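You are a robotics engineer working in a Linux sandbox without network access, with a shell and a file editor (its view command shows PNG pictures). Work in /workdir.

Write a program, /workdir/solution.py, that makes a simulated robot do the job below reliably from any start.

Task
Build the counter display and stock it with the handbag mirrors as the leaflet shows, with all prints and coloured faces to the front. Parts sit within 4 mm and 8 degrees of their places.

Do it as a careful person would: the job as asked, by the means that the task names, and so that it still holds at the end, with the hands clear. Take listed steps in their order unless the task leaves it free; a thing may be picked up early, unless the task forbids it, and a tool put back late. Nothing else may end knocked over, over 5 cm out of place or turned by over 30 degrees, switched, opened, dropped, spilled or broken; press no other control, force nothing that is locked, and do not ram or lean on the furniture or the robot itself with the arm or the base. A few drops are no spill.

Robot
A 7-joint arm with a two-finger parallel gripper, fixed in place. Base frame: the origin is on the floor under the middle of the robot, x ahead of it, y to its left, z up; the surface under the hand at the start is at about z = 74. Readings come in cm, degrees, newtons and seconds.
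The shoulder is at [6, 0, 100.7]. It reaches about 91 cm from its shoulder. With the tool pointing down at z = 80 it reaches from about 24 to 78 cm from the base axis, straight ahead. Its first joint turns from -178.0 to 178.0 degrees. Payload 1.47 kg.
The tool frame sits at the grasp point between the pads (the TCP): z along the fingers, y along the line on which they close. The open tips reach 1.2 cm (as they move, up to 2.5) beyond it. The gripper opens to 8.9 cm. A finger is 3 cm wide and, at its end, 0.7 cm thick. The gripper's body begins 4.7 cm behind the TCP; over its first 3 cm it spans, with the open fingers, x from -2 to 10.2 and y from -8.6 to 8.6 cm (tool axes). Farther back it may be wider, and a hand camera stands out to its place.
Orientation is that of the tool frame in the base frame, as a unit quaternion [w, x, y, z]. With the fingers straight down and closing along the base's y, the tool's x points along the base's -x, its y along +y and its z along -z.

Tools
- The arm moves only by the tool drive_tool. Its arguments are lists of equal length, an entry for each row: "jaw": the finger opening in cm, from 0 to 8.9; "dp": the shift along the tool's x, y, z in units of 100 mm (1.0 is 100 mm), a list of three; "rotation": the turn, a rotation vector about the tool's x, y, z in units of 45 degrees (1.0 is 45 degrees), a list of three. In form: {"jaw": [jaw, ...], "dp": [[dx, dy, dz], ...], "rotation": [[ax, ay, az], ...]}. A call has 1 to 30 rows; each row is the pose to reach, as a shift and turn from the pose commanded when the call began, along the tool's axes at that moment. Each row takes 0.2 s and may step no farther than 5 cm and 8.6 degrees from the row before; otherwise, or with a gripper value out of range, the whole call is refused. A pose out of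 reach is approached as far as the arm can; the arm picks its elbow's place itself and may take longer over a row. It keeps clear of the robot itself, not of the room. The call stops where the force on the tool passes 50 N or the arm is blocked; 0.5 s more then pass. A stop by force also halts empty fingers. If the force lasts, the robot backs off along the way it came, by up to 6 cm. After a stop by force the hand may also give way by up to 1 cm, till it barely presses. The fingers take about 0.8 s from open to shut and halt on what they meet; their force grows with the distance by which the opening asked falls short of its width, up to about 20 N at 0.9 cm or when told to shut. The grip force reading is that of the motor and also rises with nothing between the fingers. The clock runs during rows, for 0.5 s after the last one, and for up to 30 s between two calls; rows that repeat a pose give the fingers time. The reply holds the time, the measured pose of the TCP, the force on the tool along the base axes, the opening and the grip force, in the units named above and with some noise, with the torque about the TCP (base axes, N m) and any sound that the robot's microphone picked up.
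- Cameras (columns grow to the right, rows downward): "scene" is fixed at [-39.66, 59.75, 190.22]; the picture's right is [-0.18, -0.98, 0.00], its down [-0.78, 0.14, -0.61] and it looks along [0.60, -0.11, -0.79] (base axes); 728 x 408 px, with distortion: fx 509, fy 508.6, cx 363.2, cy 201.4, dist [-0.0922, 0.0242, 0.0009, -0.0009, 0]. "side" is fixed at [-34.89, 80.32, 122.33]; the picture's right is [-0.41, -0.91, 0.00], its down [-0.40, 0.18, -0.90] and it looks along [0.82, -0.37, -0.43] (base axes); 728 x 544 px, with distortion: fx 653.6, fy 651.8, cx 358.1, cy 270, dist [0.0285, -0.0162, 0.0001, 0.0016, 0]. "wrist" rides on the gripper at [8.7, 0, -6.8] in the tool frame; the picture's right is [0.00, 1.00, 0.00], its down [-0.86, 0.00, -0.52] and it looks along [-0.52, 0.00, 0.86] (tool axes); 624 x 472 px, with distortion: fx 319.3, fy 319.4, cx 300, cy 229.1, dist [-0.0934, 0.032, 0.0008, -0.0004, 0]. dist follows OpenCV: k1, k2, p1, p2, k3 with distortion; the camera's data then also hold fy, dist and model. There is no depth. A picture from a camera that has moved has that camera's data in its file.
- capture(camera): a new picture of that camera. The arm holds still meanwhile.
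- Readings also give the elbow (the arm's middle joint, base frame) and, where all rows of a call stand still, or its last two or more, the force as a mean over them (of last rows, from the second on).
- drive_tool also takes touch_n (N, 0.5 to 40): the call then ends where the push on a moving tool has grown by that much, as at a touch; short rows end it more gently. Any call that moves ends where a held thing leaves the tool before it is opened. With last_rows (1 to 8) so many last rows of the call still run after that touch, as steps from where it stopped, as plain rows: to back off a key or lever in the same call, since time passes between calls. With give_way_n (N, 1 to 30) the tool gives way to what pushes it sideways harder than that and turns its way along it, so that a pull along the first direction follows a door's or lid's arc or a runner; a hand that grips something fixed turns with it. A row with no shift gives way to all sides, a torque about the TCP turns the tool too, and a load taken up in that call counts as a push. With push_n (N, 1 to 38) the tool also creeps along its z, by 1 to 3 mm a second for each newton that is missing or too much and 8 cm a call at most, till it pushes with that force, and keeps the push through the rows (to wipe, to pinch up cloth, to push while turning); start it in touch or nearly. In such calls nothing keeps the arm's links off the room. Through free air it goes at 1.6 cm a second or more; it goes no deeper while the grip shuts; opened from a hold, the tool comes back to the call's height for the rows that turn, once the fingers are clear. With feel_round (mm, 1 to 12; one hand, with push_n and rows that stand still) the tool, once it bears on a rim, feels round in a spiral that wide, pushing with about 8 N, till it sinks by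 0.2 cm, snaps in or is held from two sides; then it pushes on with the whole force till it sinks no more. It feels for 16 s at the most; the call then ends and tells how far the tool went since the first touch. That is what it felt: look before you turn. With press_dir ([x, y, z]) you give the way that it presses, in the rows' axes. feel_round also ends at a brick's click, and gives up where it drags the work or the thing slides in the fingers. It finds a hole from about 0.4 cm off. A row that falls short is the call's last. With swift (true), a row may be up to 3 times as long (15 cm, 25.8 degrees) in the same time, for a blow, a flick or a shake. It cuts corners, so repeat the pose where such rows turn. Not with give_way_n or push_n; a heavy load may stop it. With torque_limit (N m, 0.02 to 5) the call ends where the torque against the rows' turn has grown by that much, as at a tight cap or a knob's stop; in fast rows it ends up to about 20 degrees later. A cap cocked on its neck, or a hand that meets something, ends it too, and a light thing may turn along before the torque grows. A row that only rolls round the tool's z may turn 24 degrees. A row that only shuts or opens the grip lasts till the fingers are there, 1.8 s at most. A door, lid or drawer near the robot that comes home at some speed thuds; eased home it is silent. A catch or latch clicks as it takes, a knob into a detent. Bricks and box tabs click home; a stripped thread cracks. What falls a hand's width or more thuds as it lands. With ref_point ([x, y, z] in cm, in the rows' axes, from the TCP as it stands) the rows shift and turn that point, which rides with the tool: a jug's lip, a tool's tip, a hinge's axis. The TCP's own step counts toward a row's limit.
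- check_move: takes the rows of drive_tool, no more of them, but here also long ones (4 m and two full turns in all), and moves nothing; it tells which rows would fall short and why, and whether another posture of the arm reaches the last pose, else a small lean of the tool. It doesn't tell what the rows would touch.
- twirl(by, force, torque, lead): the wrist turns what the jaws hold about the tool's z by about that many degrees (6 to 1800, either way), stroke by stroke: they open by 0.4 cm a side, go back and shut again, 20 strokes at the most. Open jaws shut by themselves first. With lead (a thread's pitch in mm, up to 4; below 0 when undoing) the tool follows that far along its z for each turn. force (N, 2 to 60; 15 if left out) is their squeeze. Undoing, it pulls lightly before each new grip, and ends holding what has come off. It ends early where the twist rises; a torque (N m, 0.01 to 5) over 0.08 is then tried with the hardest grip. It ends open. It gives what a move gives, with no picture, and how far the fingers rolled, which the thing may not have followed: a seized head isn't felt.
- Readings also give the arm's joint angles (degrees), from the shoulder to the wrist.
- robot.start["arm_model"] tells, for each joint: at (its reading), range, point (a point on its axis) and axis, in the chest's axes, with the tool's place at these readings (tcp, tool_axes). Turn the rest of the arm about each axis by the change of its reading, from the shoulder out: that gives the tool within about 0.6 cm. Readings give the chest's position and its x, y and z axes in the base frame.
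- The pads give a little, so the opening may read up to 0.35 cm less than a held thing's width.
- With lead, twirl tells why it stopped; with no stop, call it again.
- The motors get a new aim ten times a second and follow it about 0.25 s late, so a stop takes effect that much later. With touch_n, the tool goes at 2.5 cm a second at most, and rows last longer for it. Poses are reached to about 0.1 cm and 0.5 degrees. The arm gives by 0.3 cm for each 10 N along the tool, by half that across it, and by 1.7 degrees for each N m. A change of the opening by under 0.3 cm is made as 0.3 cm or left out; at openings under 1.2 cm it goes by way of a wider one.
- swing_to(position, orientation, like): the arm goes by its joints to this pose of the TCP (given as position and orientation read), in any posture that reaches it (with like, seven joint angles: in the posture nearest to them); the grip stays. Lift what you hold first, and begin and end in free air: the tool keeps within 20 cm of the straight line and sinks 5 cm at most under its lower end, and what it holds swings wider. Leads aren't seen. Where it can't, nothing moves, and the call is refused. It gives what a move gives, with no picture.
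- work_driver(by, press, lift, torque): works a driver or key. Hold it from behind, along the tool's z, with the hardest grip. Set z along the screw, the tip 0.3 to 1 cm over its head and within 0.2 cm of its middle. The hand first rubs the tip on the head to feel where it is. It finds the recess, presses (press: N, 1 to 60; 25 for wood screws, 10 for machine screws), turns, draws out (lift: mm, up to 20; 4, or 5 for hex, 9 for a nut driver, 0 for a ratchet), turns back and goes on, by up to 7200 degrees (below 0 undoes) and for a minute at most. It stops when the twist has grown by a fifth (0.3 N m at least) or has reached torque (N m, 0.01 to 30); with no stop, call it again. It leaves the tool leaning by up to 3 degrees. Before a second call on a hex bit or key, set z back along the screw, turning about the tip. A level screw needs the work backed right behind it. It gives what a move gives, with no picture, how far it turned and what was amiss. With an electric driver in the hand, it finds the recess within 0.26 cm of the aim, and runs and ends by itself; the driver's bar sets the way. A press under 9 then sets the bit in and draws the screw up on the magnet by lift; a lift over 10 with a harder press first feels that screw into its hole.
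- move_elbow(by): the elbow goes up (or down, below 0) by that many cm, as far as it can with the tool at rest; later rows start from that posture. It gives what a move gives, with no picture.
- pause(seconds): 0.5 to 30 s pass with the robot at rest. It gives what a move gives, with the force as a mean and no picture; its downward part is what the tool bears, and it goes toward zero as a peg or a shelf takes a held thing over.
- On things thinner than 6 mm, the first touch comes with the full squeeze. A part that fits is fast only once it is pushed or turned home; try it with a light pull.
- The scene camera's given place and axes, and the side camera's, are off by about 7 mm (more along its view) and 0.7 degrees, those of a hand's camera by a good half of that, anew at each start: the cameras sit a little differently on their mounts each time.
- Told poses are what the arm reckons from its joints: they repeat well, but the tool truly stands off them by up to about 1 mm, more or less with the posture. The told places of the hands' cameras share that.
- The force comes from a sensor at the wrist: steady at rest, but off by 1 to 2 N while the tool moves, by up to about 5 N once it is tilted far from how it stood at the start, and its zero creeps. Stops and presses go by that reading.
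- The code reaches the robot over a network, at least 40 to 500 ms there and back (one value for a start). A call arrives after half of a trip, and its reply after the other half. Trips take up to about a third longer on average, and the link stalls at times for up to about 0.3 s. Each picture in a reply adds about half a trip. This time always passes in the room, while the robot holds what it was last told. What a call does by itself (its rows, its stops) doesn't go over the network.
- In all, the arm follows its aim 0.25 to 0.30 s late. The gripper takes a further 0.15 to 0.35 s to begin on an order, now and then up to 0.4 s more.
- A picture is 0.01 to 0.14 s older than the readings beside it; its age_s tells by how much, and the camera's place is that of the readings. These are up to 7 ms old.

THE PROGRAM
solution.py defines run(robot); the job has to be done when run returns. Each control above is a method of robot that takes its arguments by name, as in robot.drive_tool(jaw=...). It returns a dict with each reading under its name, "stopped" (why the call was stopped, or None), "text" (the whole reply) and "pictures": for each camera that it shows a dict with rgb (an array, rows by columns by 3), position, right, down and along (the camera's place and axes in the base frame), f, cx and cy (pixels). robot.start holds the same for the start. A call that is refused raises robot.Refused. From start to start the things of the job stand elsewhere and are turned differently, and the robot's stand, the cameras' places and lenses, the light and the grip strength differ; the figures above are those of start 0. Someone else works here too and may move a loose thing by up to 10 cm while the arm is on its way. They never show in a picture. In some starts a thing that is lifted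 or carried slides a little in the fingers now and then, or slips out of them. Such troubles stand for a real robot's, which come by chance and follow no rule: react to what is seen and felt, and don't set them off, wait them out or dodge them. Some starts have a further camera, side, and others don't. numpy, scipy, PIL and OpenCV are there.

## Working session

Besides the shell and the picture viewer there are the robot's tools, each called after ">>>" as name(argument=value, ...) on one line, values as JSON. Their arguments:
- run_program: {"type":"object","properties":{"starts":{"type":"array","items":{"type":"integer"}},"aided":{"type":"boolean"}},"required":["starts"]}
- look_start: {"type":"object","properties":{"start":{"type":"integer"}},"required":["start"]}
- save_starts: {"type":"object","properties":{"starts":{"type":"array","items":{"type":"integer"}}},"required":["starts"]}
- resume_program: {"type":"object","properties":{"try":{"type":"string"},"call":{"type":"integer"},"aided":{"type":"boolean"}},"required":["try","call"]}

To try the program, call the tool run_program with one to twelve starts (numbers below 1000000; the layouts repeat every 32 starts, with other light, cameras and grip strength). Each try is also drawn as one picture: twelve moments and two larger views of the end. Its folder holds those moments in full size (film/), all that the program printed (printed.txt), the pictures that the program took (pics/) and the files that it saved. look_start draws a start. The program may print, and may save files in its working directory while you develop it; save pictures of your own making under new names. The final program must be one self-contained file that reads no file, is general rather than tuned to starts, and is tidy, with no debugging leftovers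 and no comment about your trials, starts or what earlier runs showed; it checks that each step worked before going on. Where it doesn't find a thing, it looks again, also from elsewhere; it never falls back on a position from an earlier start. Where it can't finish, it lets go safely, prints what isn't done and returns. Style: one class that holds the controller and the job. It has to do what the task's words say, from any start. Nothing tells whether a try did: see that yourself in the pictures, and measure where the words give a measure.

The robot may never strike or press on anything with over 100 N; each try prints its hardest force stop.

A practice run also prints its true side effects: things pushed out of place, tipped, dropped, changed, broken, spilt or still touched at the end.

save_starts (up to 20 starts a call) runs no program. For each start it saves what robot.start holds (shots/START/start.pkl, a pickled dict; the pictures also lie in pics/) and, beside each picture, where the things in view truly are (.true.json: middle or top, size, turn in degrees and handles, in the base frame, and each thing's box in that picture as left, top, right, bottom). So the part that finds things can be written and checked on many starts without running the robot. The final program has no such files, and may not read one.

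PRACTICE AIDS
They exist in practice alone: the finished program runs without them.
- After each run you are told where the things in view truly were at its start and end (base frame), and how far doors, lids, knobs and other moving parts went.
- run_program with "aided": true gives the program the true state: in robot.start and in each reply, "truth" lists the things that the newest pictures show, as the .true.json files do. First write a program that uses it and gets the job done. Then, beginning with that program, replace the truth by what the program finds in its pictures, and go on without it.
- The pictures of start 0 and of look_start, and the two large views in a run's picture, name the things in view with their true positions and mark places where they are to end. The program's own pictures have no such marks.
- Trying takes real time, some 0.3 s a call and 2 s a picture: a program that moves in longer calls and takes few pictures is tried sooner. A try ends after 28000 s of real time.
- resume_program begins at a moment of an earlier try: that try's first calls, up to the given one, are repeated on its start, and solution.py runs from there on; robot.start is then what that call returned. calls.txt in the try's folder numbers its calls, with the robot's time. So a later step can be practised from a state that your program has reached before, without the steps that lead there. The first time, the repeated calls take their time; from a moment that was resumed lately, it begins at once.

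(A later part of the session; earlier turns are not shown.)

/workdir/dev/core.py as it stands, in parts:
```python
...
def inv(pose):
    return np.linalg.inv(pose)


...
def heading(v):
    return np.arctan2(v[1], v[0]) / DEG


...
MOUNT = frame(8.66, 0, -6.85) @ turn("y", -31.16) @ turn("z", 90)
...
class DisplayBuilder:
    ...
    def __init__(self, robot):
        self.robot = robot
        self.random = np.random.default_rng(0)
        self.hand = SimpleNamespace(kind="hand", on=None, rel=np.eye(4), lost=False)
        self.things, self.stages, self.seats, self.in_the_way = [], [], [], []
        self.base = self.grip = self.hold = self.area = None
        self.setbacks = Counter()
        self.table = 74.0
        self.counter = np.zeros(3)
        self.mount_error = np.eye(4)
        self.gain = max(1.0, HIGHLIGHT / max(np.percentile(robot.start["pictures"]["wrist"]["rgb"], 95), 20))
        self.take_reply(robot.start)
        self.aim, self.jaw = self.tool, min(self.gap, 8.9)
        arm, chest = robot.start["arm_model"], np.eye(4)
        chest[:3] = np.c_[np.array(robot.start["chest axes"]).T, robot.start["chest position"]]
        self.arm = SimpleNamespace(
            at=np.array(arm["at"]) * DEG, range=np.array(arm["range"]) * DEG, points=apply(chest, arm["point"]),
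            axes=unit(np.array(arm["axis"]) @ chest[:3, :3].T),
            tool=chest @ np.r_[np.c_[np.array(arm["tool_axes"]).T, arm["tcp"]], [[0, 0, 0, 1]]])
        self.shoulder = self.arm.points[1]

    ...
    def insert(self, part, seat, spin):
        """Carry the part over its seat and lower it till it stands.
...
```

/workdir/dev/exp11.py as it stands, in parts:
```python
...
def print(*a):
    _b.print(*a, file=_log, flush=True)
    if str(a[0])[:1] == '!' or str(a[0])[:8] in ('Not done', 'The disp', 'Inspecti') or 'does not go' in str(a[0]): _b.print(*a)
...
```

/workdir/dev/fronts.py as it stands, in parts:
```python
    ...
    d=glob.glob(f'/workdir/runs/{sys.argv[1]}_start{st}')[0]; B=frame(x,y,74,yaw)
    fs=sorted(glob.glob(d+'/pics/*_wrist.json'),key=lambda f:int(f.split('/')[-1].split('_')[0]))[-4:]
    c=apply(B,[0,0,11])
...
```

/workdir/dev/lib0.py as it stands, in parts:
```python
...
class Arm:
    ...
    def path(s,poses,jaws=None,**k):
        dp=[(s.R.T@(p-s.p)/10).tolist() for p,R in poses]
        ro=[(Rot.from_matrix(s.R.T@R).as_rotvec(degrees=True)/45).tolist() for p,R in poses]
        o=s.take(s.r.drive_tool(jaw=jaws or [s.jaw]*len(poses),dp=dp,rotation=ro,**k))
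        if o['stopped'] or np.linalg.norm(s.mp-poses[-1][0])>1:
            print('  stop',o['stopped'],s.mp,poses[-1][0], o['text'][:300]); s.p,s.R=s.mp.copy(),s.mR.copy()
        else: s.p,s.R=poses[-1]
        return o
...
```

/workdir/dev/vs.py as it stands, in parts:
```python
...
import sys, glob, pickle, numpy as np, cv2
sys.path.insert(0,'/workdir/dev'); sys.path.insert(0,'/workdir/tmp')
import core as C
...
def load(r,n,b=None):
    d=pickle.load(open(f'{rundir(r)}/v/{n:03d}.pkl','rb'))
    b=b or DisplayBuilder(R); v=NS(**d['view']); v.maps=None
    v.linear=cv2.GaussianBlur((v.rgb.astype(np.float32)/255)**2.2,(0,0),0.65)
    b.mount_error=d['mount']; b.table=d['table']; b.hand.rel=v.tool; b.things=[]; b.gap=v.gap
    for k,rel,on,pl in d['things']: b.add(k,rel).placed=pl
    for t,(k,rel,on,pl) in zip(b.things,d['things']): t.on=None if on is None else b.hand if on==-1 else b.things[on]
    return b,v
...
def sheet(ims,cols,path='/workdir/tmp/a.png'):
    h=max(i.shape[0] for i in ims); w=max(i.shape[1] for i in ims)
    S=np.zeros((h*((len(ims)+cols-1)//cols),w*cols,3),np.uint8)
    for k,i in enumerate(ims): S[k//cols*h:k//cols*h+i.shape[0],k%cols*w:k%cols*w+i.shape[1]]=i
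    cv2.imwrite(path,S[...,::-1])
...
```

>>> run_program(starts=[350,351,324,325,326,327,328,329,330,331,332,333])

```text
start 350: the program ran to its end; ended at 1087 s after 654 calls; force stops 0; side effects: none; picture: runs/070_start350/film.png
truly, at the start (base frame, cm): display base middle [47.5, -11.0, 75.0], turned 92.0 degrees; stepped side middle [55.4, 15.0, 80.4], turned -105.0 degrees; sign post middle [55.8, 20.6, 84.3], turned 75.0 degrees; stepped side middle [54.1, 10.1, 80.4], turned -105.0 degrees; sign post middle [61.3, 22.4, 84.3], turned 75.0 degrees; slotted step middle [26.8, -44.0, 74.9], turned -81.0 degrees; slotted step middle [34.8, -39.5, 74.9], turned -92.0 degrees; slotted step middle [41.4, -44.3, 74.9], turned -85.0 degrees; header sign middle [61.0, -34.5, 76.7], turned -85.0 degrees; price ticket middle [48.4, -40.5, 76.5], turned -91.0 degrees; handbag mirror middle [26.6, 24.2, 77.6], turned -88.0 degrees; handbag mirror middle [30.8, 24.4, 77.6], turned -88.0 degrees; handbag mirror middle [35.0, 24.5, 77.6], turned -88.0 degrees; handbag mirror middle [31.1, 16.9, 77.6], turned -88.0 degrees; handbag mirror middle [35.2, 17.0, 77.6], turned -88.0 degrees; handbag mirror middle [26.9, 16.7, 77.6], turned -88.0 degrees
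truly, at the end (base frame, cm): display base middle [47.5, -11.0, 75.0], turned 92.0 degrees; stepped side middle [47.0, 0.1, 80.1], turned 92.0 degrees; sign post middle [39.9, -19.9, 84.4], turned 152.0 degrees; stepped side middle [47.9, -22.3, 80.1], turned 92.0 degrees; sign post middle [39.2, -2.9, 84.4], turned -118.0 degrees; slotted step middle [43.3, -11.3, 85.0], turned 92.0 degrees; slotted step middle [47.5, -11.0, 82.0], turned -88.0 degrees; slotted step middle [51.7, -11.0, 79.0], turned 92.0 degrees; header sign middle [39.6, -11.3, 93.9], turned 92.0 degrees; price ticket middle [55.7, -10.8, 76.8], turned 93.0 degrees; handbag mirror middle [43.4, -11.4, 87.7], turned 92.0 degrees; handbag mirror middle [43.0, -4.7, 87.7], turned 92.0 degrees; handbag mirror middle [43.7, -18.1, 87.7], turned 92.0 degrees; handbag mirror middle [47.7, -17.8, 84.7], turned 93.0 degrees; handbag mirror middle [47.4, -11.1, 84.7], turned 93.0 degrees; handbag mirror middle [47.2, -4.4, 84.7], turned 93.0 degrees
Middle step: the step slipped out of the fingers.
Yellow mirror of the top row: the yellow slipped out of the fingers.
Yellow mirror of the middle row: the yellow slipped out of the fingers.
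The display is built and stocked.

start 351: the program ran to its end; ended at 1015 s after 529 calls; force stops 0; side effects: none; picture: runs/070_start351/film.png
truly, at the start (base frame, cm): display base middle [45.2, 35.0, 75.0], turned 131.0 degrees; stepped side middle [32.1, 59.2, 80.4], turned -24.0 degrees; sign post middle [26.6, 60.5, 84.3], turned 156.0 degrees; stepped side middle [36.6, 57.2, 80.4], turned -24.0 degrees; sign post middle [25.7, 66.2, 84.3], turned 156.0 degrees; slotted step middle [55.8, -4.3, 74.9], turned -40.0 degrees; slotted step middle [60.0, 2.2, 74.9], turned -39.0 degrees; slotted step middle [65.2, 9.3, 74.9], turned -48.0 degrees; header sign middle [76.7, 24.7, 76.7], turned 138.0 degrees; price ticket middle [66.4, 17.3, 76.5], turned -43.0 degrees; handbag mirror middle [8.4, 49.5, 77.6], turned -51.0 degrees; handbag mirror middle [11.6, 52.2, 77.6], turned -51.0 degrees; handbag mirror middle [14.9, 54.8, 77.6], turned -51.0 degrees; handbag mirror middle [16.4, 46.4, 77.6], turned -51.0 degrees; handbag mirror middle [19.6, 49.0, 77.6], turned -51.0 degrees; handbag mirror middle [13.1, 43.7, 77.6], turned -51.0 degrees
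truly, at the end (base frame, cm): display base middle [45.2, 35.0, 75.0], turned 131.0 degrees; stepped side middle [37.9, 43.4, 80.1], turned 132.0 degrees; sign post middle [33.7, 36.1, 84.4], turned -49.0 degrees; stepped side middle [52.7, 26.6, 80.1], turned 131.0 degrees; sign post middle [44.8, 23.3, 84.4], turned -19.0 degrees; slotted step middle [48.4, 37.7, 79.0], turned -49.0 degrees; slotted step middle [45.4, 35.0, 82.0], turned 131.0 degrees; slotted step middle [42.2, 32.3, 85.0], turned 131.0 degrees; header sign middle [39.3, 29.7, 93.9], turned 131.0 degrees; price ticket middle [51.4, 40.4, 76.8], turned 131.0 degrees; handbag mirror middle [42.2, 32.3, 87.7], turned 131.0 degrees; handbag mirror middle [37.8, 37.3, 87.7], turned 131.0 degrees; handbag mirror middle [46.7, 27.2, 87.7], turned 132.0 degrees; handbag mirror middle [49.8, 30.0, 84.7], turned 131.0 degrees; handbag mirror middle [45.3, 35.0, 84.7], turned 131.0 degrees; handbag mirror middle [40.9, 40.0, 84.7], turned 131.0 degrees
The display is built and stocked.

start 324: the program ran to its end; ended at 1104 s after 636 calls; force stops 0; side effects: none; picture: runs/070_start324/film.png
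truly, at the start (base frame, cm): display base middle [44.0, 29.6, 75.0], turned -49.0 degrees; stepped side middle [29.9, 59.6, 80.4], turned -35.0 degrees; sign post middle [24.8, 61.9, 84.3], turned 145.0 degrees; stepped side middle [34.1, 56.7, 80.4], turned -35.0 degrees; sign post middle [24.9, 67.6, 84.3], turned 145.0 degrees; slotted step middle [49.5, 2.9, 74.9], turned -44.0 degrees; slotted step middle [65.6, -3.1, 74.9], turned -40.0 degrees; slotted step middle [66.2, 9.0, 74.9], turned -45.0 degrees; header sign middle [77.8, 26.8, 76.7], turned -53.0 degrees; price ticket middle [70.0, 14.8, 76.5], turned -45.0 degrees; handbag mirror middle [7.4, 44.8, 77.6], turned -43.0 degrees; handbag mirror middle [10.3, 47.9, 77.6], turned -43.0 degrees; handbag mirror middle [13.2, 51.0, 77.6], turned -43.0 degrees; handbag mirror middle [15.8, 42.8, 77.6], turned -43.0 degrees; handbag mirror middle [18.7, 45.8, 77.6], turned -43.0 degrees; handbag mirror middle [12.9, 39.7, 77.6], turned -43.0 degrees
truly, at the end (base frame, cm): display base middle [44.0, 29.6, 75.0], turned -49.0 degrees; stepped side middle [51.2, 21.1, 80.1], turned -49.0 degrees; sign post middle [44.4, 41.2, 84.4], turned -139.0 degrees; stepped side middle [36.6, 38.0, 80.1], turned -49.0 degrees; sign post middle [55.5, 28.4, 84.4], turned -79.0 degrees; slotted step middle [40.7, 26.8, 79.0], turned 131.0 degrees; slotted step middle [43.8, 29.6, 82.0], turned 131.0 degrees; slotted step middle [47.0, 32.3, 85.0], turned -49.0 degrees; header sign middle [49.9, 34.8, 93.9], turned -49.0 degrees; price ticket middle [37.7, 24.2, 76.8], turned -49.0 degrees; handbag mirror middle [47.0, 32.2, 87.7], turned -49.0 degrees; handbag mirror middle [51.4, 27.3, 87.7], turned -49.0 degrees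; handbag mirror middle [42.5, 37.3, 87.7], turned -49.0 degrees; handbag mirror middle [39.4, 34.7, 84.7], turned -49.0 degrees; handbag mirror middle [43.7, 29.6, 84.7], turned -49.0 degrees; handbag mirror middle [48.2, 24.5, 84.7], turned -49.0 degrees
Price ticket: the ticket does not go in.
The display is built and stocked.

start 325: the program ran to its end; ended at 776 s after 505 calls; force stops 0; side effects: none; picture: runs/070_start325/film.png
truly, at the start (base frame, cm): display base middle [40.6, -10.7, 75.0], turned 89.0 degrees; stepped side middle [55.9, 16.2, 80.4], turned -92.0 degrees; sign post middle [55.1, 21.8, 84.3], turned 88.0 degrees; stepped side middle [55.7, 11.2, 80.4], turned -92.0 degrees; sign post middle [60.0, 24.8, 84.3], turned 88.0 degrees; slotted step middle [31.9, -40.8, 74.9], turned -90.0 degrees; slotted step middle [38.9, -43.0, 74.9], turned -89.0 degrees; slotted step middle [46.1, -43.5, 74.9], turned -94.0 degrees; header sign middle [70.7, -41.1, 76.7], turned -95.0 degrees; price ticket middle [53.6, -40.1, 76.5], turned -90.0 degrees; handbag mirror middle [35.9, 27.5, 77.6], turned -95.0 degrees; handbag mirror middle [40.1, 27.1, 77.6], turned -95.0 degrees; handbag mirror middle [44.2, 26.7, 77.6], turned -95.0 degrees; handbag mirror middle [39.3, 19.6, 77.6], turned -95.0 degrees; handbag mirror middle [43.5, 19.2, 77.6], turned -95.0 degrees; handbag mirror middle [35.2, 20.0, 77.6], turned -95.0 degrees
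truly, at the end (base frame, cm): display base middle [40.6, -10.7, 75.0], turned 89.0 degrees; stepped side middle [40.9, 0.5, 80.1], turned 89.0 degrees; sign post middle [32.3, -19.0, 84.4], turned -1.0 degrees; stepped side middle [40.3, -21.9, 80.1], turned 88.0 degrees; sign post middle [32.8, -2.0, 84.4], turned -92.0 degrees; slotted step middle [36.4, -10.6, 85.0], turned -91.0 degrees; slotted step middle [44.8, -10.9, 79.0], turned -91.0 degrees; slotted step middle [40.6, -10.8, 82.0], turned -92.0 degrees; header sign middle [32.6, -10.4, 93.9], turned 89.0 degrees; price ticket middle [48.8, -10.9, 76.8], turned 88.0 degrees; handbag mirror middle [36.4, -10.6, 87.7], turned 89.0 degrees; handbag mirror middle [36.5, -3.9, 87.7], turned 88.0 degrees; handbag mirror middle [36.3, -17.3, 87.7], turned 89.0 degrees; handbag mirror middle [40.4, -17.4, 84.7], turned 89.0 degrees; handbag mirror middle [40.6, -10.7, 84.7], turned 89.0 degrees; handbag mirror middle [40.8, -4.0, 84.7], turned 88.0 degrees
The display is built and stocked.

start 326: the program ran to its end; ended at 892 s after 505 calls; force stops 0; side effects: none; picture: runs/070_start326/film.png
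truly, at the start (base frame, cm): display base middle [51.8, -9.3, 75.0], turned -171.0 degrees; stepped side middle [59.5, 18.1, 80.4], turned -59.0 degrees; sign post middle [55.8, 22.2, 84.3], turned 121.0 degrees; stepped side middle [62.0, 13.8, 80.4], turned -59.0 degrees; sign post middle [58.2, 27.5, 84.3], turned 121.0 degrees; slotted step middle [31.9, -51.2, 74.9], turned 100.0 degrees; slotted step middle [40.9, -39.7, 74.9], turned -91.0 degrees; slotted step middle [47.4, -41.0, 74.9], turned -91.0 degrees; header sign middle [67.0, -49.6, 76.7], turned 107.0 degrees; price ticket middle [53.5, -39.1, 76.5], turned -92.0 degrees; handbag mirror middle [31.5, 27.8, 77.6], turned -88.0 degrees; handbag mirror middle [35.7, 27.9, 77.6], turned -88.0 degrees; handbag mirror middle [39.9, 28.1, 77.6], turned -88.0 degrees; handbag mirror middle [36.0, 20.4, 77.6], turned -88.0 degrees; handbag mirror middle [40.2, 20.6, 77.6], turned -88.0 degrees; handbag mirror middle [31.8, 20.3, 77.6], turned -88.0 degrees
truly, at the end (base frame, cm): display base middle [51.8, -9.3, 75.0], turned -171.0 degrees; stepped side middle [40.8, -11.0, 80.1], turned -171.0 degrees; sign post middle [44.6, -18.5, 84.4], turned -141.0 degrees; stepped side middle [63.0, -7.6, 80.1], turned -171.0 degrees; sign post middle [61.5, -16.0, 84.4], turned 9.0 degrees; slotted step middle [51.9, -9.3, 82.0], turned -171.0 degrees; slotted step middle [51.2, -5.1, 79.0], turned -171.0 degrees; slotted step middle [52.5, -13.4, 85.0], turned -171.0 degrees; header sign middle [53.1, -17.1, 93.9], turned -172.0 degrees; price ticket middle [50.7, -1.2, 76.8], turned -171.0 degrees; handbag mirror middle [52.5, -13.3, 87.7], turned -171.0 degrees; handbag mirror middle [45.8, -14.4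, 87.7], turned -171.0 degrees; handbag mirror middle [59.1, -12.3, 87.7], turned -171.0 degrees; handbag mirror middle [58.6, -8.2, 84.7], turned -171.0 degrees; handbag mirror middle [52.0, -9.2, 84.7], turned -172.0 degrees; handbag mirror middle [45.3, -10.2, 84.7], turned -171.0 degrees
The display is built and stocked.

start 327: the program ran to its end; ended at 1370 s after 809 calls; force stops 0; side effects: none; picture: runs/070_start327/film.png
truly, at the start (base frame, cm): display base middle [49.9, -10.2, 75.0], turned -84.0 degrees; stepped side middle [61.1, 20.6, 80.4], turned -58.0 degrees; sign post middle [57.3, 24.7, 84.3], turned 122.0 degrees; stepped side middle [63.8, 16.3, 80.4], turned -58.0 degrees; sign post middle [59.7, 30.0, 84.3], turned 122.0 degrees; slotted step middle [33.5, -36.4, 74.9], turned -91.0 degrees; slotted step middle [39.8, -39.5, 74.9], turned -92.0 degrees; slotted step middle [46.1, -39.1, 74.9], turned -91.0 degrees; header sign middle [67.4, -50.5, 76.7], turned 86.0 degrees; price ticket middle [53.0, -38.9, 76.5], turned -90.0 degrees; handbag mirror middle [33.1, 29.4, 77.6], turned -80.0 degrees; handbag mirror middle [37.2, 30.1, 77.6], turned -80.0 degrees; handbag mirror middle [41.3, 30.9, 77.6], turned -80.0 degrees; handbag mirror middle [38.5, 22.8, 77.6], turned -80.0 degrees; handbag mirror middle [42.7, 23.5, 77.6], turned -80.0 degrees; handbag mirror middle [34.4, 22.0, 77.6], turned -80.0 degrees
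truly, at the end (base frame, cm): display base middle [49.9, -10.2, 75.0], turned -84.0 degrees; stepped side middle [51.0, -21.3, 80.1], turned -84.0 degrees; sign post middle [58.7, -17.9, 84.4], turned 126.0 degrees; stepped side middle [48.8, 0.9, 80.1], turned -84.0 degrees; sign post middle [57.0, -1.0, 84.4], turned 35.0 degrees; slotted step middle [54.2, -9.7, 85.0], turned 96.0 degrees; slotted step middle [50.0, -10.1, 82.0], turned 96.0 degrees; slotted step middle [45.7, -10.5, 79.0], turned 96.0 degrees; header sign middle [57.9, -9.4, 93.9], turned -84.0 degrees; price ticket middle [41.7, -11.0, 76.8], turned -84.0 degrees; handbag mirror middle [54.2, -9.6, 87.7], turned -84.0 degrees; handbag mirror middle [54.9, -16.4, 87.7], turned -84.0 degrees; handbag mirror middle [53.5, -3.0, 87.7], turned -85.0 degrees; handbag mirror middle [49.4, -3.4, 84.7], turned -84.0 degrees; handbag mirror middle [46.4, -17.2, 81.7], turned -84.0 degrees; handbag mirror middle [50.6, -16.7, 84.7], turned 96.0 degrees
Blue mirror of the middle row: the blue slipped out of the fingers.
Pink mirror of the middle row: the pink slipped out of the fingers.
Pink mirror of the middle row: the pink slipped out of the fingers.
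Yellow mirror of the middle row: the yellow is not in its place.
The display is built and stocked.

start 328: the program ran to its end; ended at 1212 s after 682 calls; force stops 0; side effects: none; picture: runs/070_start328/film.png
truly, at the start (base frame, cm): display base middle [38.1, 35.4, 75.0], turned 21.0 degrees; stepped side middle [28.4, 64.4, 80.4], turned -27.0 degrees; sign post middle [23.1, 66.0, 84.3], turned 153.0 degrees; stepped side middle [32.9, 62.1, 80.4], turned -27.0 degrees; sign post middle [22.4, 71.7, 84.3], turned 153.0 degrees; slotted step middle [50.0, 0.7, 74.9], turned -44.0 degrees; slotted step middle [54.4, 8.9, 74.9], turned -39.0 degrees; slotted step middle [60.9, 12.1, 74.9], turned -43.0 degrees; header sign middle [69.4, 30.4, 76.7], turned -51.0 degrees; price ticket middle [66.5, 15.9, 76.5], turned -48.0 degrees; handbag mirror middle [0.3, 49.2, 77.6], turned -45.0 degrees; handbag mirror middle [3.3, 52.2, 77.6], turned -45.0 degrees; handbag mirror middle [6.2, 55.1, 77.6], turned -45.0 degrees; handbag mirror middle [8.5, 46.8, 77.6], turned -45.0 degrees; handbag mirror middle [11.5, 49.8, 77.6], turned -45.0 degrees; handbag mirror middle [5.6, 43.9, 77.6], turned -45.0 degrees
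truly, at the end (base frame, cm): display base middle [38.1, 35.4, 75.0], turned 21.0 degrees; stepped side middle [48.6, 39.4, 80.1], turned 21.0 degrees; sign post middle [27.3, 39.8, 84.4], turned -159.0 degrees; stepped side middle [27.7, 31.3, 80.1], turned 22.0 degrees; sign post middle [43.1, 45.9, 84.4], turned 81.0 degrees; slotted step middle [36.7, 39.2, 85.0], turned 21.0 degrees; slotted step middle [39.7, 31.4, 79.0], turned 21.0 degrees; slotted step middle [38.2, 35.3, 82.0], turned 21.0 degrees; header sign middle [35.3, 42.8, 93.9], turned 21.0 degrees; price ticket middle [41.1, 27.7, 76.8], turned 21.0 degrees; handbag mirror middle [36.8, 39.2, 87.7], turned 21.0 degrees; handbag mirror middle [43.0, 41.6, 87.7], turned 21.0 degrees; handbag mirror middle [30.6, 36.8, 87.7], turned 21.0 degrees; handbag mirror middle [32.1, 32.8, 84.7], turned 22.0 degrees; handbag mirror middle [38.3, 35.3, 84.7], turned 22.0 degrees; handbag mirror middle [44.6, 37.7, 84.7], turned 21.0 degrees
Price ticket: the ticket does not go in.
The display is built and stocked.

start 329: the program ran to its end; ended at 979 s after 542 calls; force stops 0; side effects: none; picture: runs/070_start329/film.png
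truly, at the start (base frame, cm): display base middle [42.0, -11.5, 75.0], turned -94.0 degrees; stepped side middle [53.1, 17.8, 80.4], turned -83.0 degrees; sign post middle [51.5, 23.2, 84.3], turned 97.0 degrees; stepped side middle [53.7, 12.9, 80.4], turned -83.0 degrees; sign post middle [55.9, 26.9, 84.3], turned 97.0 degrees; slotted step middle [25.5, -43.6, 74.9], turned -88.0 degrees; slotted step middle [33.7, -46.8, 74.9], turned -80.0 degrees; slotted step middle [45.4, -47.8, 74.9], turned -99.0 degrees; header sign middle [60.6, -10.0, 76.7], turned 82.0 degrees; price ticket middle [55.3, -46.4, 76.5], turned -79.0 degrees; handbag mirror middle [30.7, 24.8, 77.6], turned -85.0 degrees; handbag mirror middle [34.8, 25.1, 77.6], turned -85.0 degrees; handbag mirror middle [39.0, 25.5, 77.6], turned -85.0 degrees; handbag mirror middle [35.5, 17.7, 77.6], turned -85.0 degrees; handbag mirror middle [39.7, 18.0, 77.6], turned -85.0 degrees; handbag mirror middle [31.3, 17.3, 77.6], turned -85.0 degrees
truly, at the end (base frame, cm): display base middle [42.0, -11.5, 75.0], turned -94.0 degrees; stepped side middle [42.9, -0.3, 80.1], turned -94.0 degrees; sign post middle [49.3, -20.5, 84.4], turned -34.0 degrees; stepped side middle [41.2, -22.7, 80.1], turned -95.0 degrees; sign post middle [50.6, -3.6, 84.4], turned -34.0 degrees; slotted step middle [37.9, -11.1, 79.0], turned 86.0 degrees; slotted step middle [46.3, -11.8, 85.0], turned 86.0 degrees; slotted step middle [42.1, -11.4, 82.0], turned 86.0 degrees; header sign middle [50.0, -12.0, 93.9], turned -95.0 degrees; price ticket middle [33.8, -10.9, 76.8], turned -95.0 degrees; handbag mirror middle [46.2, -11.7, 87.7], turned -94.0 degrees; handbag mirror middle [45.8, -18.4, 87.7], turned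 -95.0 degrees; handbag mirror middle [46.7, -5.0, 87.7], turned -95.0 degrees; handbag mirror middle [42.6, -4.8, 84.7], turned -95.0 degrees; handbag mirror middle [42.1, -11.4, 84.7], turned -95.0 degrees; handbag mirror middle [41.6, -18.1, 84.7], turned -94.0 degrees
The display is built and stocked.

start 330: the program ran to its end; ended at 934 s after 534 calls; force stops 0; side effects: none; picture: runs/070_start330/film.png
truly, at the start (base frame, cm): display base middle [40.6, -10.6, 75.0], turned -83.0 degrees; stepped side middle [62.2, 19.1, 80.4], turned -77.0 degrees; sign post middle [60.1, 24.3, 84.3], turned 103.0 degrees; stepped side middle [63.3, 14.3, 80.4], turned -77.0 degrees; sign post middle [64.0, 28.5, 84.3], turned 103.0 degrees; slotted step middle [33.1, -41.8, 74.9], turned -86.0 degrees; slotted step middle [39.5, -41.6, 74.9], turned -92.0 degrees; slotted step middle [46.6, -42.4, 74.9], turned -96.0 degrees; header sign middle [68.5, -38.3, 76.7], turned -97.0 degrees; price ticket middle [54.7, -38.4, 76.5], turned -91.0 degrees; handbag mirror middle [36.7, 26.5, 77.6], turned -88.0 degrees; handbag mirror middle [40.9, 26.7, 77.6], turned -88.0 degrees; handbag mirror middle [45.1, 26.9, 77.6], turned -88.0 degrees; handbag mirror middle [41.2, 19.2, 77.6], turned -88.0 degrees; handbag mirror middle [45.3, 19.4, 77.6], turned -88.0 degrees; handbag mirror middle [37.0, 19.0, 77.6], turned -88.0 degrees
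truly, at the end (base frame, cm): display base middle [40.6, -10.6, 75.0], turned -83.0 degrees; stepped side middle [41.8, -21.8, 80.1], turned -83.0 degrees; sign post middle [49.4, -18.1, 84.4], turned 97.0 degrees; stepped side middle [39.2, 0.5, 80.1], turned -83.0 degrees; sign post middle [47.4, -1.2, 84.4], turned 97.0 degrees; slotted step middle [40.5, -10.6, 82.0], turned -83.0 degrees; slotted step middle [36.3, -11.1, 79.0], turned 97.0 degrees; slotted step middle [44.7, -10.1, 85.0], turned 97.0 degrees; header sign middle [48.4, -9.7, 93.9], turned -83.0 degrees; price ticket middle [32.4, -11.5, 76.8], turned -83.0 degrees; handbag mirror middle [44.6, -10.2, 87.7], turned -83.0 degrees; handbag mirror middle [45.4, -16.8, 87.7], turned -83.0 degrees; handbag mirror middle [43.9, -3.5, 87.7], turned -84.0 degrees; handbag mirror middle [39.8, -4.0, 84.7], turned -84.0 degrees; handbag mirror middle [40.4, -10.6, 84.7], turned -84.0 degrees; handbag mirror middle [41.2, -17.3, 84.7], turned -84.0 degrees
The display is built and stocked.

start 331: the program ran to its end; ended at 906 s after 509 calls; force stops 0; side effects: none; picture: runs/070_start331/film.png
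truly, at the start (base frame, cm): display base middle [45.2, 34.7, 75.0], turned -110.0 degrees; stepped side middle [31.5, 61.5, 80.4], turned -41.0 degrees; sign post middle [26.7, 64.3, 84.3], turned 139.0 degrees; stepped side middle [35.2, 58.2, 80.4], turned -41.0 degrees; sign post middle [27.4, 70.0, 84.3], turned 139.0 degrees; slotted step middle [58.8, -2.1, 74.9], turned -43.0 degrees; slotted step middle [62.7, 3.2, 74.9], turned -43.0 degrees; slotted step middle [67.5, 11.1, 74.9], turned -48.0 degrees; header sign middle [78.9, 26.9, 76.7], turned -56.0 degrees; price ticket middle [74.7, 14.8, 76.5], turned -45.0 degrees; handbag mirror middle [9.2, 49.5, 77.6], turned -43.0 degrees; handbag mirror middle [12.1, 52.5, 77.6], turned -43.0 degrees; handbag mirror middle [14.9, 55.6, 77.6], turned -43.0 degrees; handbag mirror middle [17.6, 47.5, 77.6], turned -43.0 degrees; handbag mirror middle [20.4, 50.5, 77.6], turned -43.0 degrees; handbag mirror middle [14.7, 44.4, 77.6], turned -43.0 degrees
truly, at the end (base frame, cm): display base middle [45.2, 34.7, 75.0], turned -110.0 degrees; stepped side middle [41.5, 24.2, 80.1], turned -110.0 degrees; sign post middle [55.7, 40.0, 84.4], turned 160.0 degrees; stepped side middle [49.1, 45.2, 80.1], turned -110.0 degrees; sign post middle [49.9, 23.9, 84.4], turned -140.0 degrees; slotted step middle [41.4, 36.1, 79.0], turned -110.0 degrees; slotted step middle [45.4, 34.7, 82.0], turned 70.0 degrees; slotted step middle [49.3, 33.3, 85.0], turned -110.0 degrees; header sign middle [52.9, 31.9, 93.9], turned -110.0 degrees; price ticket middle [37.5, 37.5, 76.8], turned -110.0 degrees; handbag mirror middle [43.1, 28.5, 84.7], turned -110.0 degrees; handbag mirror middle [47.1, 27.0, 87.7], turned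 -110.0 degrees; handbag mirror middle [51.6, 39.7, 87.7], turned -110.0 degrees; handbag mirror middle [47.7, 41.1, 84.7], turned -110.0 degrees; handbag mirror middle [45.4, 34.8, 84.7], turned -111.0 degrees; handbag mirror middle [49.3, 33.4, 87.7], turned -110.0 degrees
The display is built and stocked.

start 332: the program ran to its end; ended at 854 s after 502 calls; force stops 0; side effects: none; picture: runs/070_start332/film.png
truly, at the start (base frame, cm): display base middle [48.5, 2.2, 75.0], turned 163.0 degrees; stepped side middle [62.1, 30.6, 80.4], turned -82.0 degrees; sign post middle [60.4, 35.9, 84.3], turned 98.0 degrees; stepped side middle [62.9, 25.6, 80.4], turned -82.0 degrees; sign post middle [64.7, 39.8, 84.3], turned 98.0 degrees; slotted step middle [30.7, -33.5, 74.9], turned -89.0 degrees; slotted step middle [40.5, -31.0, 74.9], turned -89.0 degrees; slotted step middle [46.8, -29.3, 74.9], turned -90.0 degrees; header sign middle [58.7, -32.6, 77.2], turned -93.0 degrees; price ticket middle [54.0, -32.4, 76.5], turned -93.0 degrees; handbag mirror middle [36.4, 38.3, 77.6], turned -98.0 degrees; handbag mirror middle [40.6, 37.7, 77.6], turned -98.0 degrees; handbag mirror middle [44.7, 37.1, 77.6], turned -98.0 degrees; handbag mirror middle [39.5, 30.3, 77.6], turned -98.0 degrees; handbag mirror middle [43.7, 29.6, 77.6], turned -98.0 degrees; handbag mirror middle [35.3, 30.9, 77.6], turned -98.0 degrees
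truly, at the end (base frame, cm): display base middle [48.5, 2.2, 75.0], turned 163.0 degrees; stepped side middle [37.7, 5.5, 80.1], turned 163.0 degrees; sign post middle [54.2, -8.0, 84.4], turned -167.0 degrees; stepped side middle [59.1, -1.2, 80.1], turned 163.0 degrees; sign post middle [38.0, -3.0, 84.4], turned 163.0 degrees; slotted step middle [47.2, -1.9, 85.0], turned -17.0 degrees; slotted step middle [49.7, 6.2, 79.0], turned 163.0 degrees; slotted step middle [48.5, 2.1, 82.0], turned -17.0 degrees; header sign middle [46.1, -5.5, 93.9], turned 163.0 degrees; price ticket middle [50.9, 10.0, 76.8], turned 163.0 degrees; handbag mirror middle [47.2, -1.9, 87.7], turned 163.0 degrees; handbag mirror middle [40.7, 0.1, 87.7], turned 163.0 degrees; handbag mirror middle [53.5, -3.8, 87.7], turned 163.0 degrees; handbag mirror middle [54.9, 0.1, 84.7], turned 163.0 degrees; handbag mirror middle [48.5, 2.1, 84.7], turned 162.0 degrees; handbag mirror middle [42.0, 4.1, 84.7], turned 163.0 degrees
The display is built and stocked.

start 333: the program ran to its end; ended at 1041 s after 558 calls; force stops 0; side effects: none; picture: runs/070_start333/film.png
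truly, at the start (base frame, cm): display base middle [52.8, -11.0, 75.0], turned -6.0 degrees; stepped side middle [61.4, 14.9, 80.4], turned -94.0 degrees; sign post middle [60.8, 20.4, 84.3], turned 86.0 degrees; stepped side middle [61.0, 9.9, 80.4], turned -94.0 degrees; sign post middle [65.8, 23.3, 84.3], turned 86.0 degrees; slotted step middle [31.1, -36.5, 74.9], turned 94.0 degrees; slotted step middle [38.3, -48.7, 74.9], turned -86.0 degrees; slotted step middle [46.1, -39.6, 74.9], turned -86.0 degrees; header sign middle [67.8, -41.2, 76.7], turned -106.0 degrees; price ticket middle [54.5, -44.2, 76.5], turned -86.0 degrees; handbag mirror middle [31.2, 23.4, 77.6], turned -84.0 degrees; handbag mirror middle [35.3, 23.8, 77.6], turned -84.0 degrees; handbag mirror middle [39.5, 24.3, 77.6], turned -84.0 degrees; handbag mirror middle [36.2, 16.4, 77.6], turned -84.0 degrees; handbag mirror middle [40.3, 16.8, 77.6], turned -84.0 degrees; handbag mirror middle [32.0, 15.9, 77.6], turned -84.0 degrees
truly, at the end (base frame, cm): display base middle [52.8, -11.0, 75.0], turned -6.0 degrees; stepped side middle [64.0, -12.3, 80.1], turned -6.0 degrees; sign post middle [45.2, -2.2, 84.4], turned -96.0 degrees; stepped side middle [41.7, -9.9, 80.1], turned -6.0 degrees; sign post middle [62.1, -4.0, 84.4], turned -6.0 degrees; slotted step middle [53.3, -7.0, 85.0], turned -6.0 degrees; slotted step middle [52.8, -11.2, 82.0], turned -6.0 degrees; slotted step middle [52.4, -15.3, 79.0], turned -6.0 degrees; header sign middle [53.7, -3.2, 93.9], turned -6.0 degrees; price ticket middle [52.0, -19.2, 76.8], turned -6.0 degrees; handbag mirror middle [53.4, -7.1, 87.7], turned -6.0 degrees; handbag mirror middle [60.0, -7.7, 87.7], turned -6.0 degrees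; handbag mirror middle [46.7, -6.4, 87.7], turned -6.0 degrees; handbag mirror middle [46.2, -10.5, 84.7], turned -6.0 degrees; handbag mirror middle [52.9, -11.3, 84.7], turned -6.0 degrees; handbag mirror middle [59.6, -12.0, 84.7], turned -6.0 degrees
Header sign: the header is not where it was.
The display is built and stocked.
```

```bash
cd /workdir; cat > dev/pics.py <<'E'
"""pics.py RUNDIR t0 t1 [cols] [scale] [step]: list the captures between two times and make a sheet"""
import sys,glob,json,numpy as np,cv2
sys.path.insert(0,'/workdir/dev'); from core import *
from vs import sheet
d=sys.argv[1]; fs=sorted(glob.glob(d+'/pics/*_wrist.json'),key=lambda f:int(f.split('/')[-1].split('_')[0]))
caps=[l for l in open(d+'/calls.txt') if 'capture' in l]; ims=[]
cols=int(sys.argv[4]) if len(sys.argv)>4 else 0; sc=float(sys.argv[5]) if len(sys.argv)>5 else .5
for f,c in zip(fs[1:],caps):
    j=json.load(open(f)); T=np.eye(4); T[:3]=np.c_[np.array([j['right'],j['down'],j['along']]).T,j['position']]; T=T@inv(MOUNT)
    t=float(c.split()[1]); n=f.split('/')[-1].split('_')[0]
    if float(sys.argv[2])<t<float(sys.argv[3]):
        if not cols: print(n,c.split()[0],round(t),T[:3,3].round(1),'z',T[:3,2].round(1),'az',round(heading(-T[:3,0])))
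        im=cv2.resize(cv2.imread(f[:-4]+'png')[...,::-1],None,fx=sc,fy=sc,interpolation=cv2.INTER_AREA); cv2.putText(im,f'{n} {t:.0f}s',(4,16),0,.55,(255,0,0),2); ims.append(im)
if cols: sheet(ims,cols)
E
python3 dev/pics.py runs/070_start327 960 1240
```

```text
624 569 970 [27.5 38.6 82.5] z [ 0.6 -0.5 -0.6] az 140
627 572 974 [31.8 34.9 78.6] z [ 0.6 -0.5 -0.6] az 140
633 578 982 [31.8 35.1 80.9] z [ 0.6 -0.5 -0.6] az 141
637 582 989 [43.2 31.4 86.4] z [-0.6 -0.1 -0.8] az -167
640 585 992 [43.3 31.4 82.1] z [-0.6 -0.1 -0.8] az -167
645 590 998 [43.3 31.4 82.3] z [-0.6 -0.1 -0.8] az -168
651 596 1007 [47.3 32.4 86.3] z [-0.6 -0.1 -0.8] az -166
657 601 1016 [44.3 16.4 87.5] z [-0.  0. -1.] az 10
660 604 1020 [44.3 16.2 80.6] z [-0.  0. -1.] az 10
664 608 1024 [44.3 16.2 83.3] z [-0.  0. -1.] az 10
669 613 1037 [50.3 -9.9 93.8] z [-0.  0. -1.] az 6
672 616 1040 [ 50.3 -10.   89.6] z [-0.  0. -1.] az 6
678 622 1051 [ 50.2 -10.   94.7] z [-0.  0. -1.] az 6
684 628 1064 [34.7 22.  87.7] z [-0.  0. -1.] az 10
690 633 1072 [31.3 28.2 96. ] z [-0.  0. -1.] az -62
693 636 1075 [33. 21. 97.] z [ 0.3  0.3 -0.9] az -142
696 639 1078 [39.5 17.6 96. ] z [ 0. -0. -1.] az 138
699 642 1082 [30.4 15.8 95.7] z [-0. -0. -1.] az 58
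702 645 1100 [33.8 23.7 89. ] z [-0.   0.1 -1. ] az -92
705 648 1104 [31.  21.6 88.8] z [ 0.4  0.1 -0.9] az -172
708 651 1107 [34.2 20.4 89. ] z [ 0. -0. -1.] az 108
712 655 1115 [32.  21.1 88.9] z [-0. -0. -1.] az 28
717 659 1133 [34.2 22.1 87.5] z [-0.  0. -1.] az -170
720 662 1137 [33.4 21.9 80.6] z [-0.  0. -1.] az -170
724 666 1142 [33.1 21.9 83.3] z [-0.  0. -1.] az -170
728 670 1150 [ 51.2 -16.5  93.4] z [ 0.2  0.  -1. ] az 6
731 673 1154 [ 51.6 -16.4  89.9] z [ 0.1  0.  -1. ] az 9
736 678 1159 [ 51.2 -16.6  90.4] z [ 0.2  0.  -1. ] az 9
740 682 1163 [ 51.2 -16.6  90.5] z [ 0.2  0.  -1. ] az 9
744 686 1168 [ 51.2 -16.6  90.5] z [ 0.2  0.  -1. ] az 9
748 690 1173 [ 51.2 -16.6  90.5] z [ 0.2  0.  -1. ] az 9
752 694 1177 [ 51.2 -16.7  90.5] z [ 0.2  0.  -1. ] az 10
756 698 1181 [ 51.2 -16.7  90.5] z [ 0.2  0.  -1. ] az 10
760 702 1185 [ 51.2 -16.7  90.5] z [ 0.2  0.  -1. ] az 10
766 707 1191 [ 51.2 -16.6  90.5] z [ 0.2  0.  -1. ] az 10
771 712 1199 [ 49.1 -16.8  95.2] z [ 0.2  0.  -1. ] az 10
777 718 1211 [36.  14.6 87.6] z [-0.  0. -1.] az 10
780 721 1216 [36.  14.7 80.6] z [-0.  0. -1.] az 10
784 725 1220 [36.1 14.6 83.3] z [-0.  0. -1.] az 10
789 730 1233 [45.4 -3.8 91. ] z [-0.  0. -1.] az 6
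792 733 1236 [45.4 -3.7 86.6] z [-0.  0. -1.] az 6
```

```bash
cd /workdir && python3 dev/pics.py runs/070_start327 1045 1165 4 0.62
```

```text
(no output)
```

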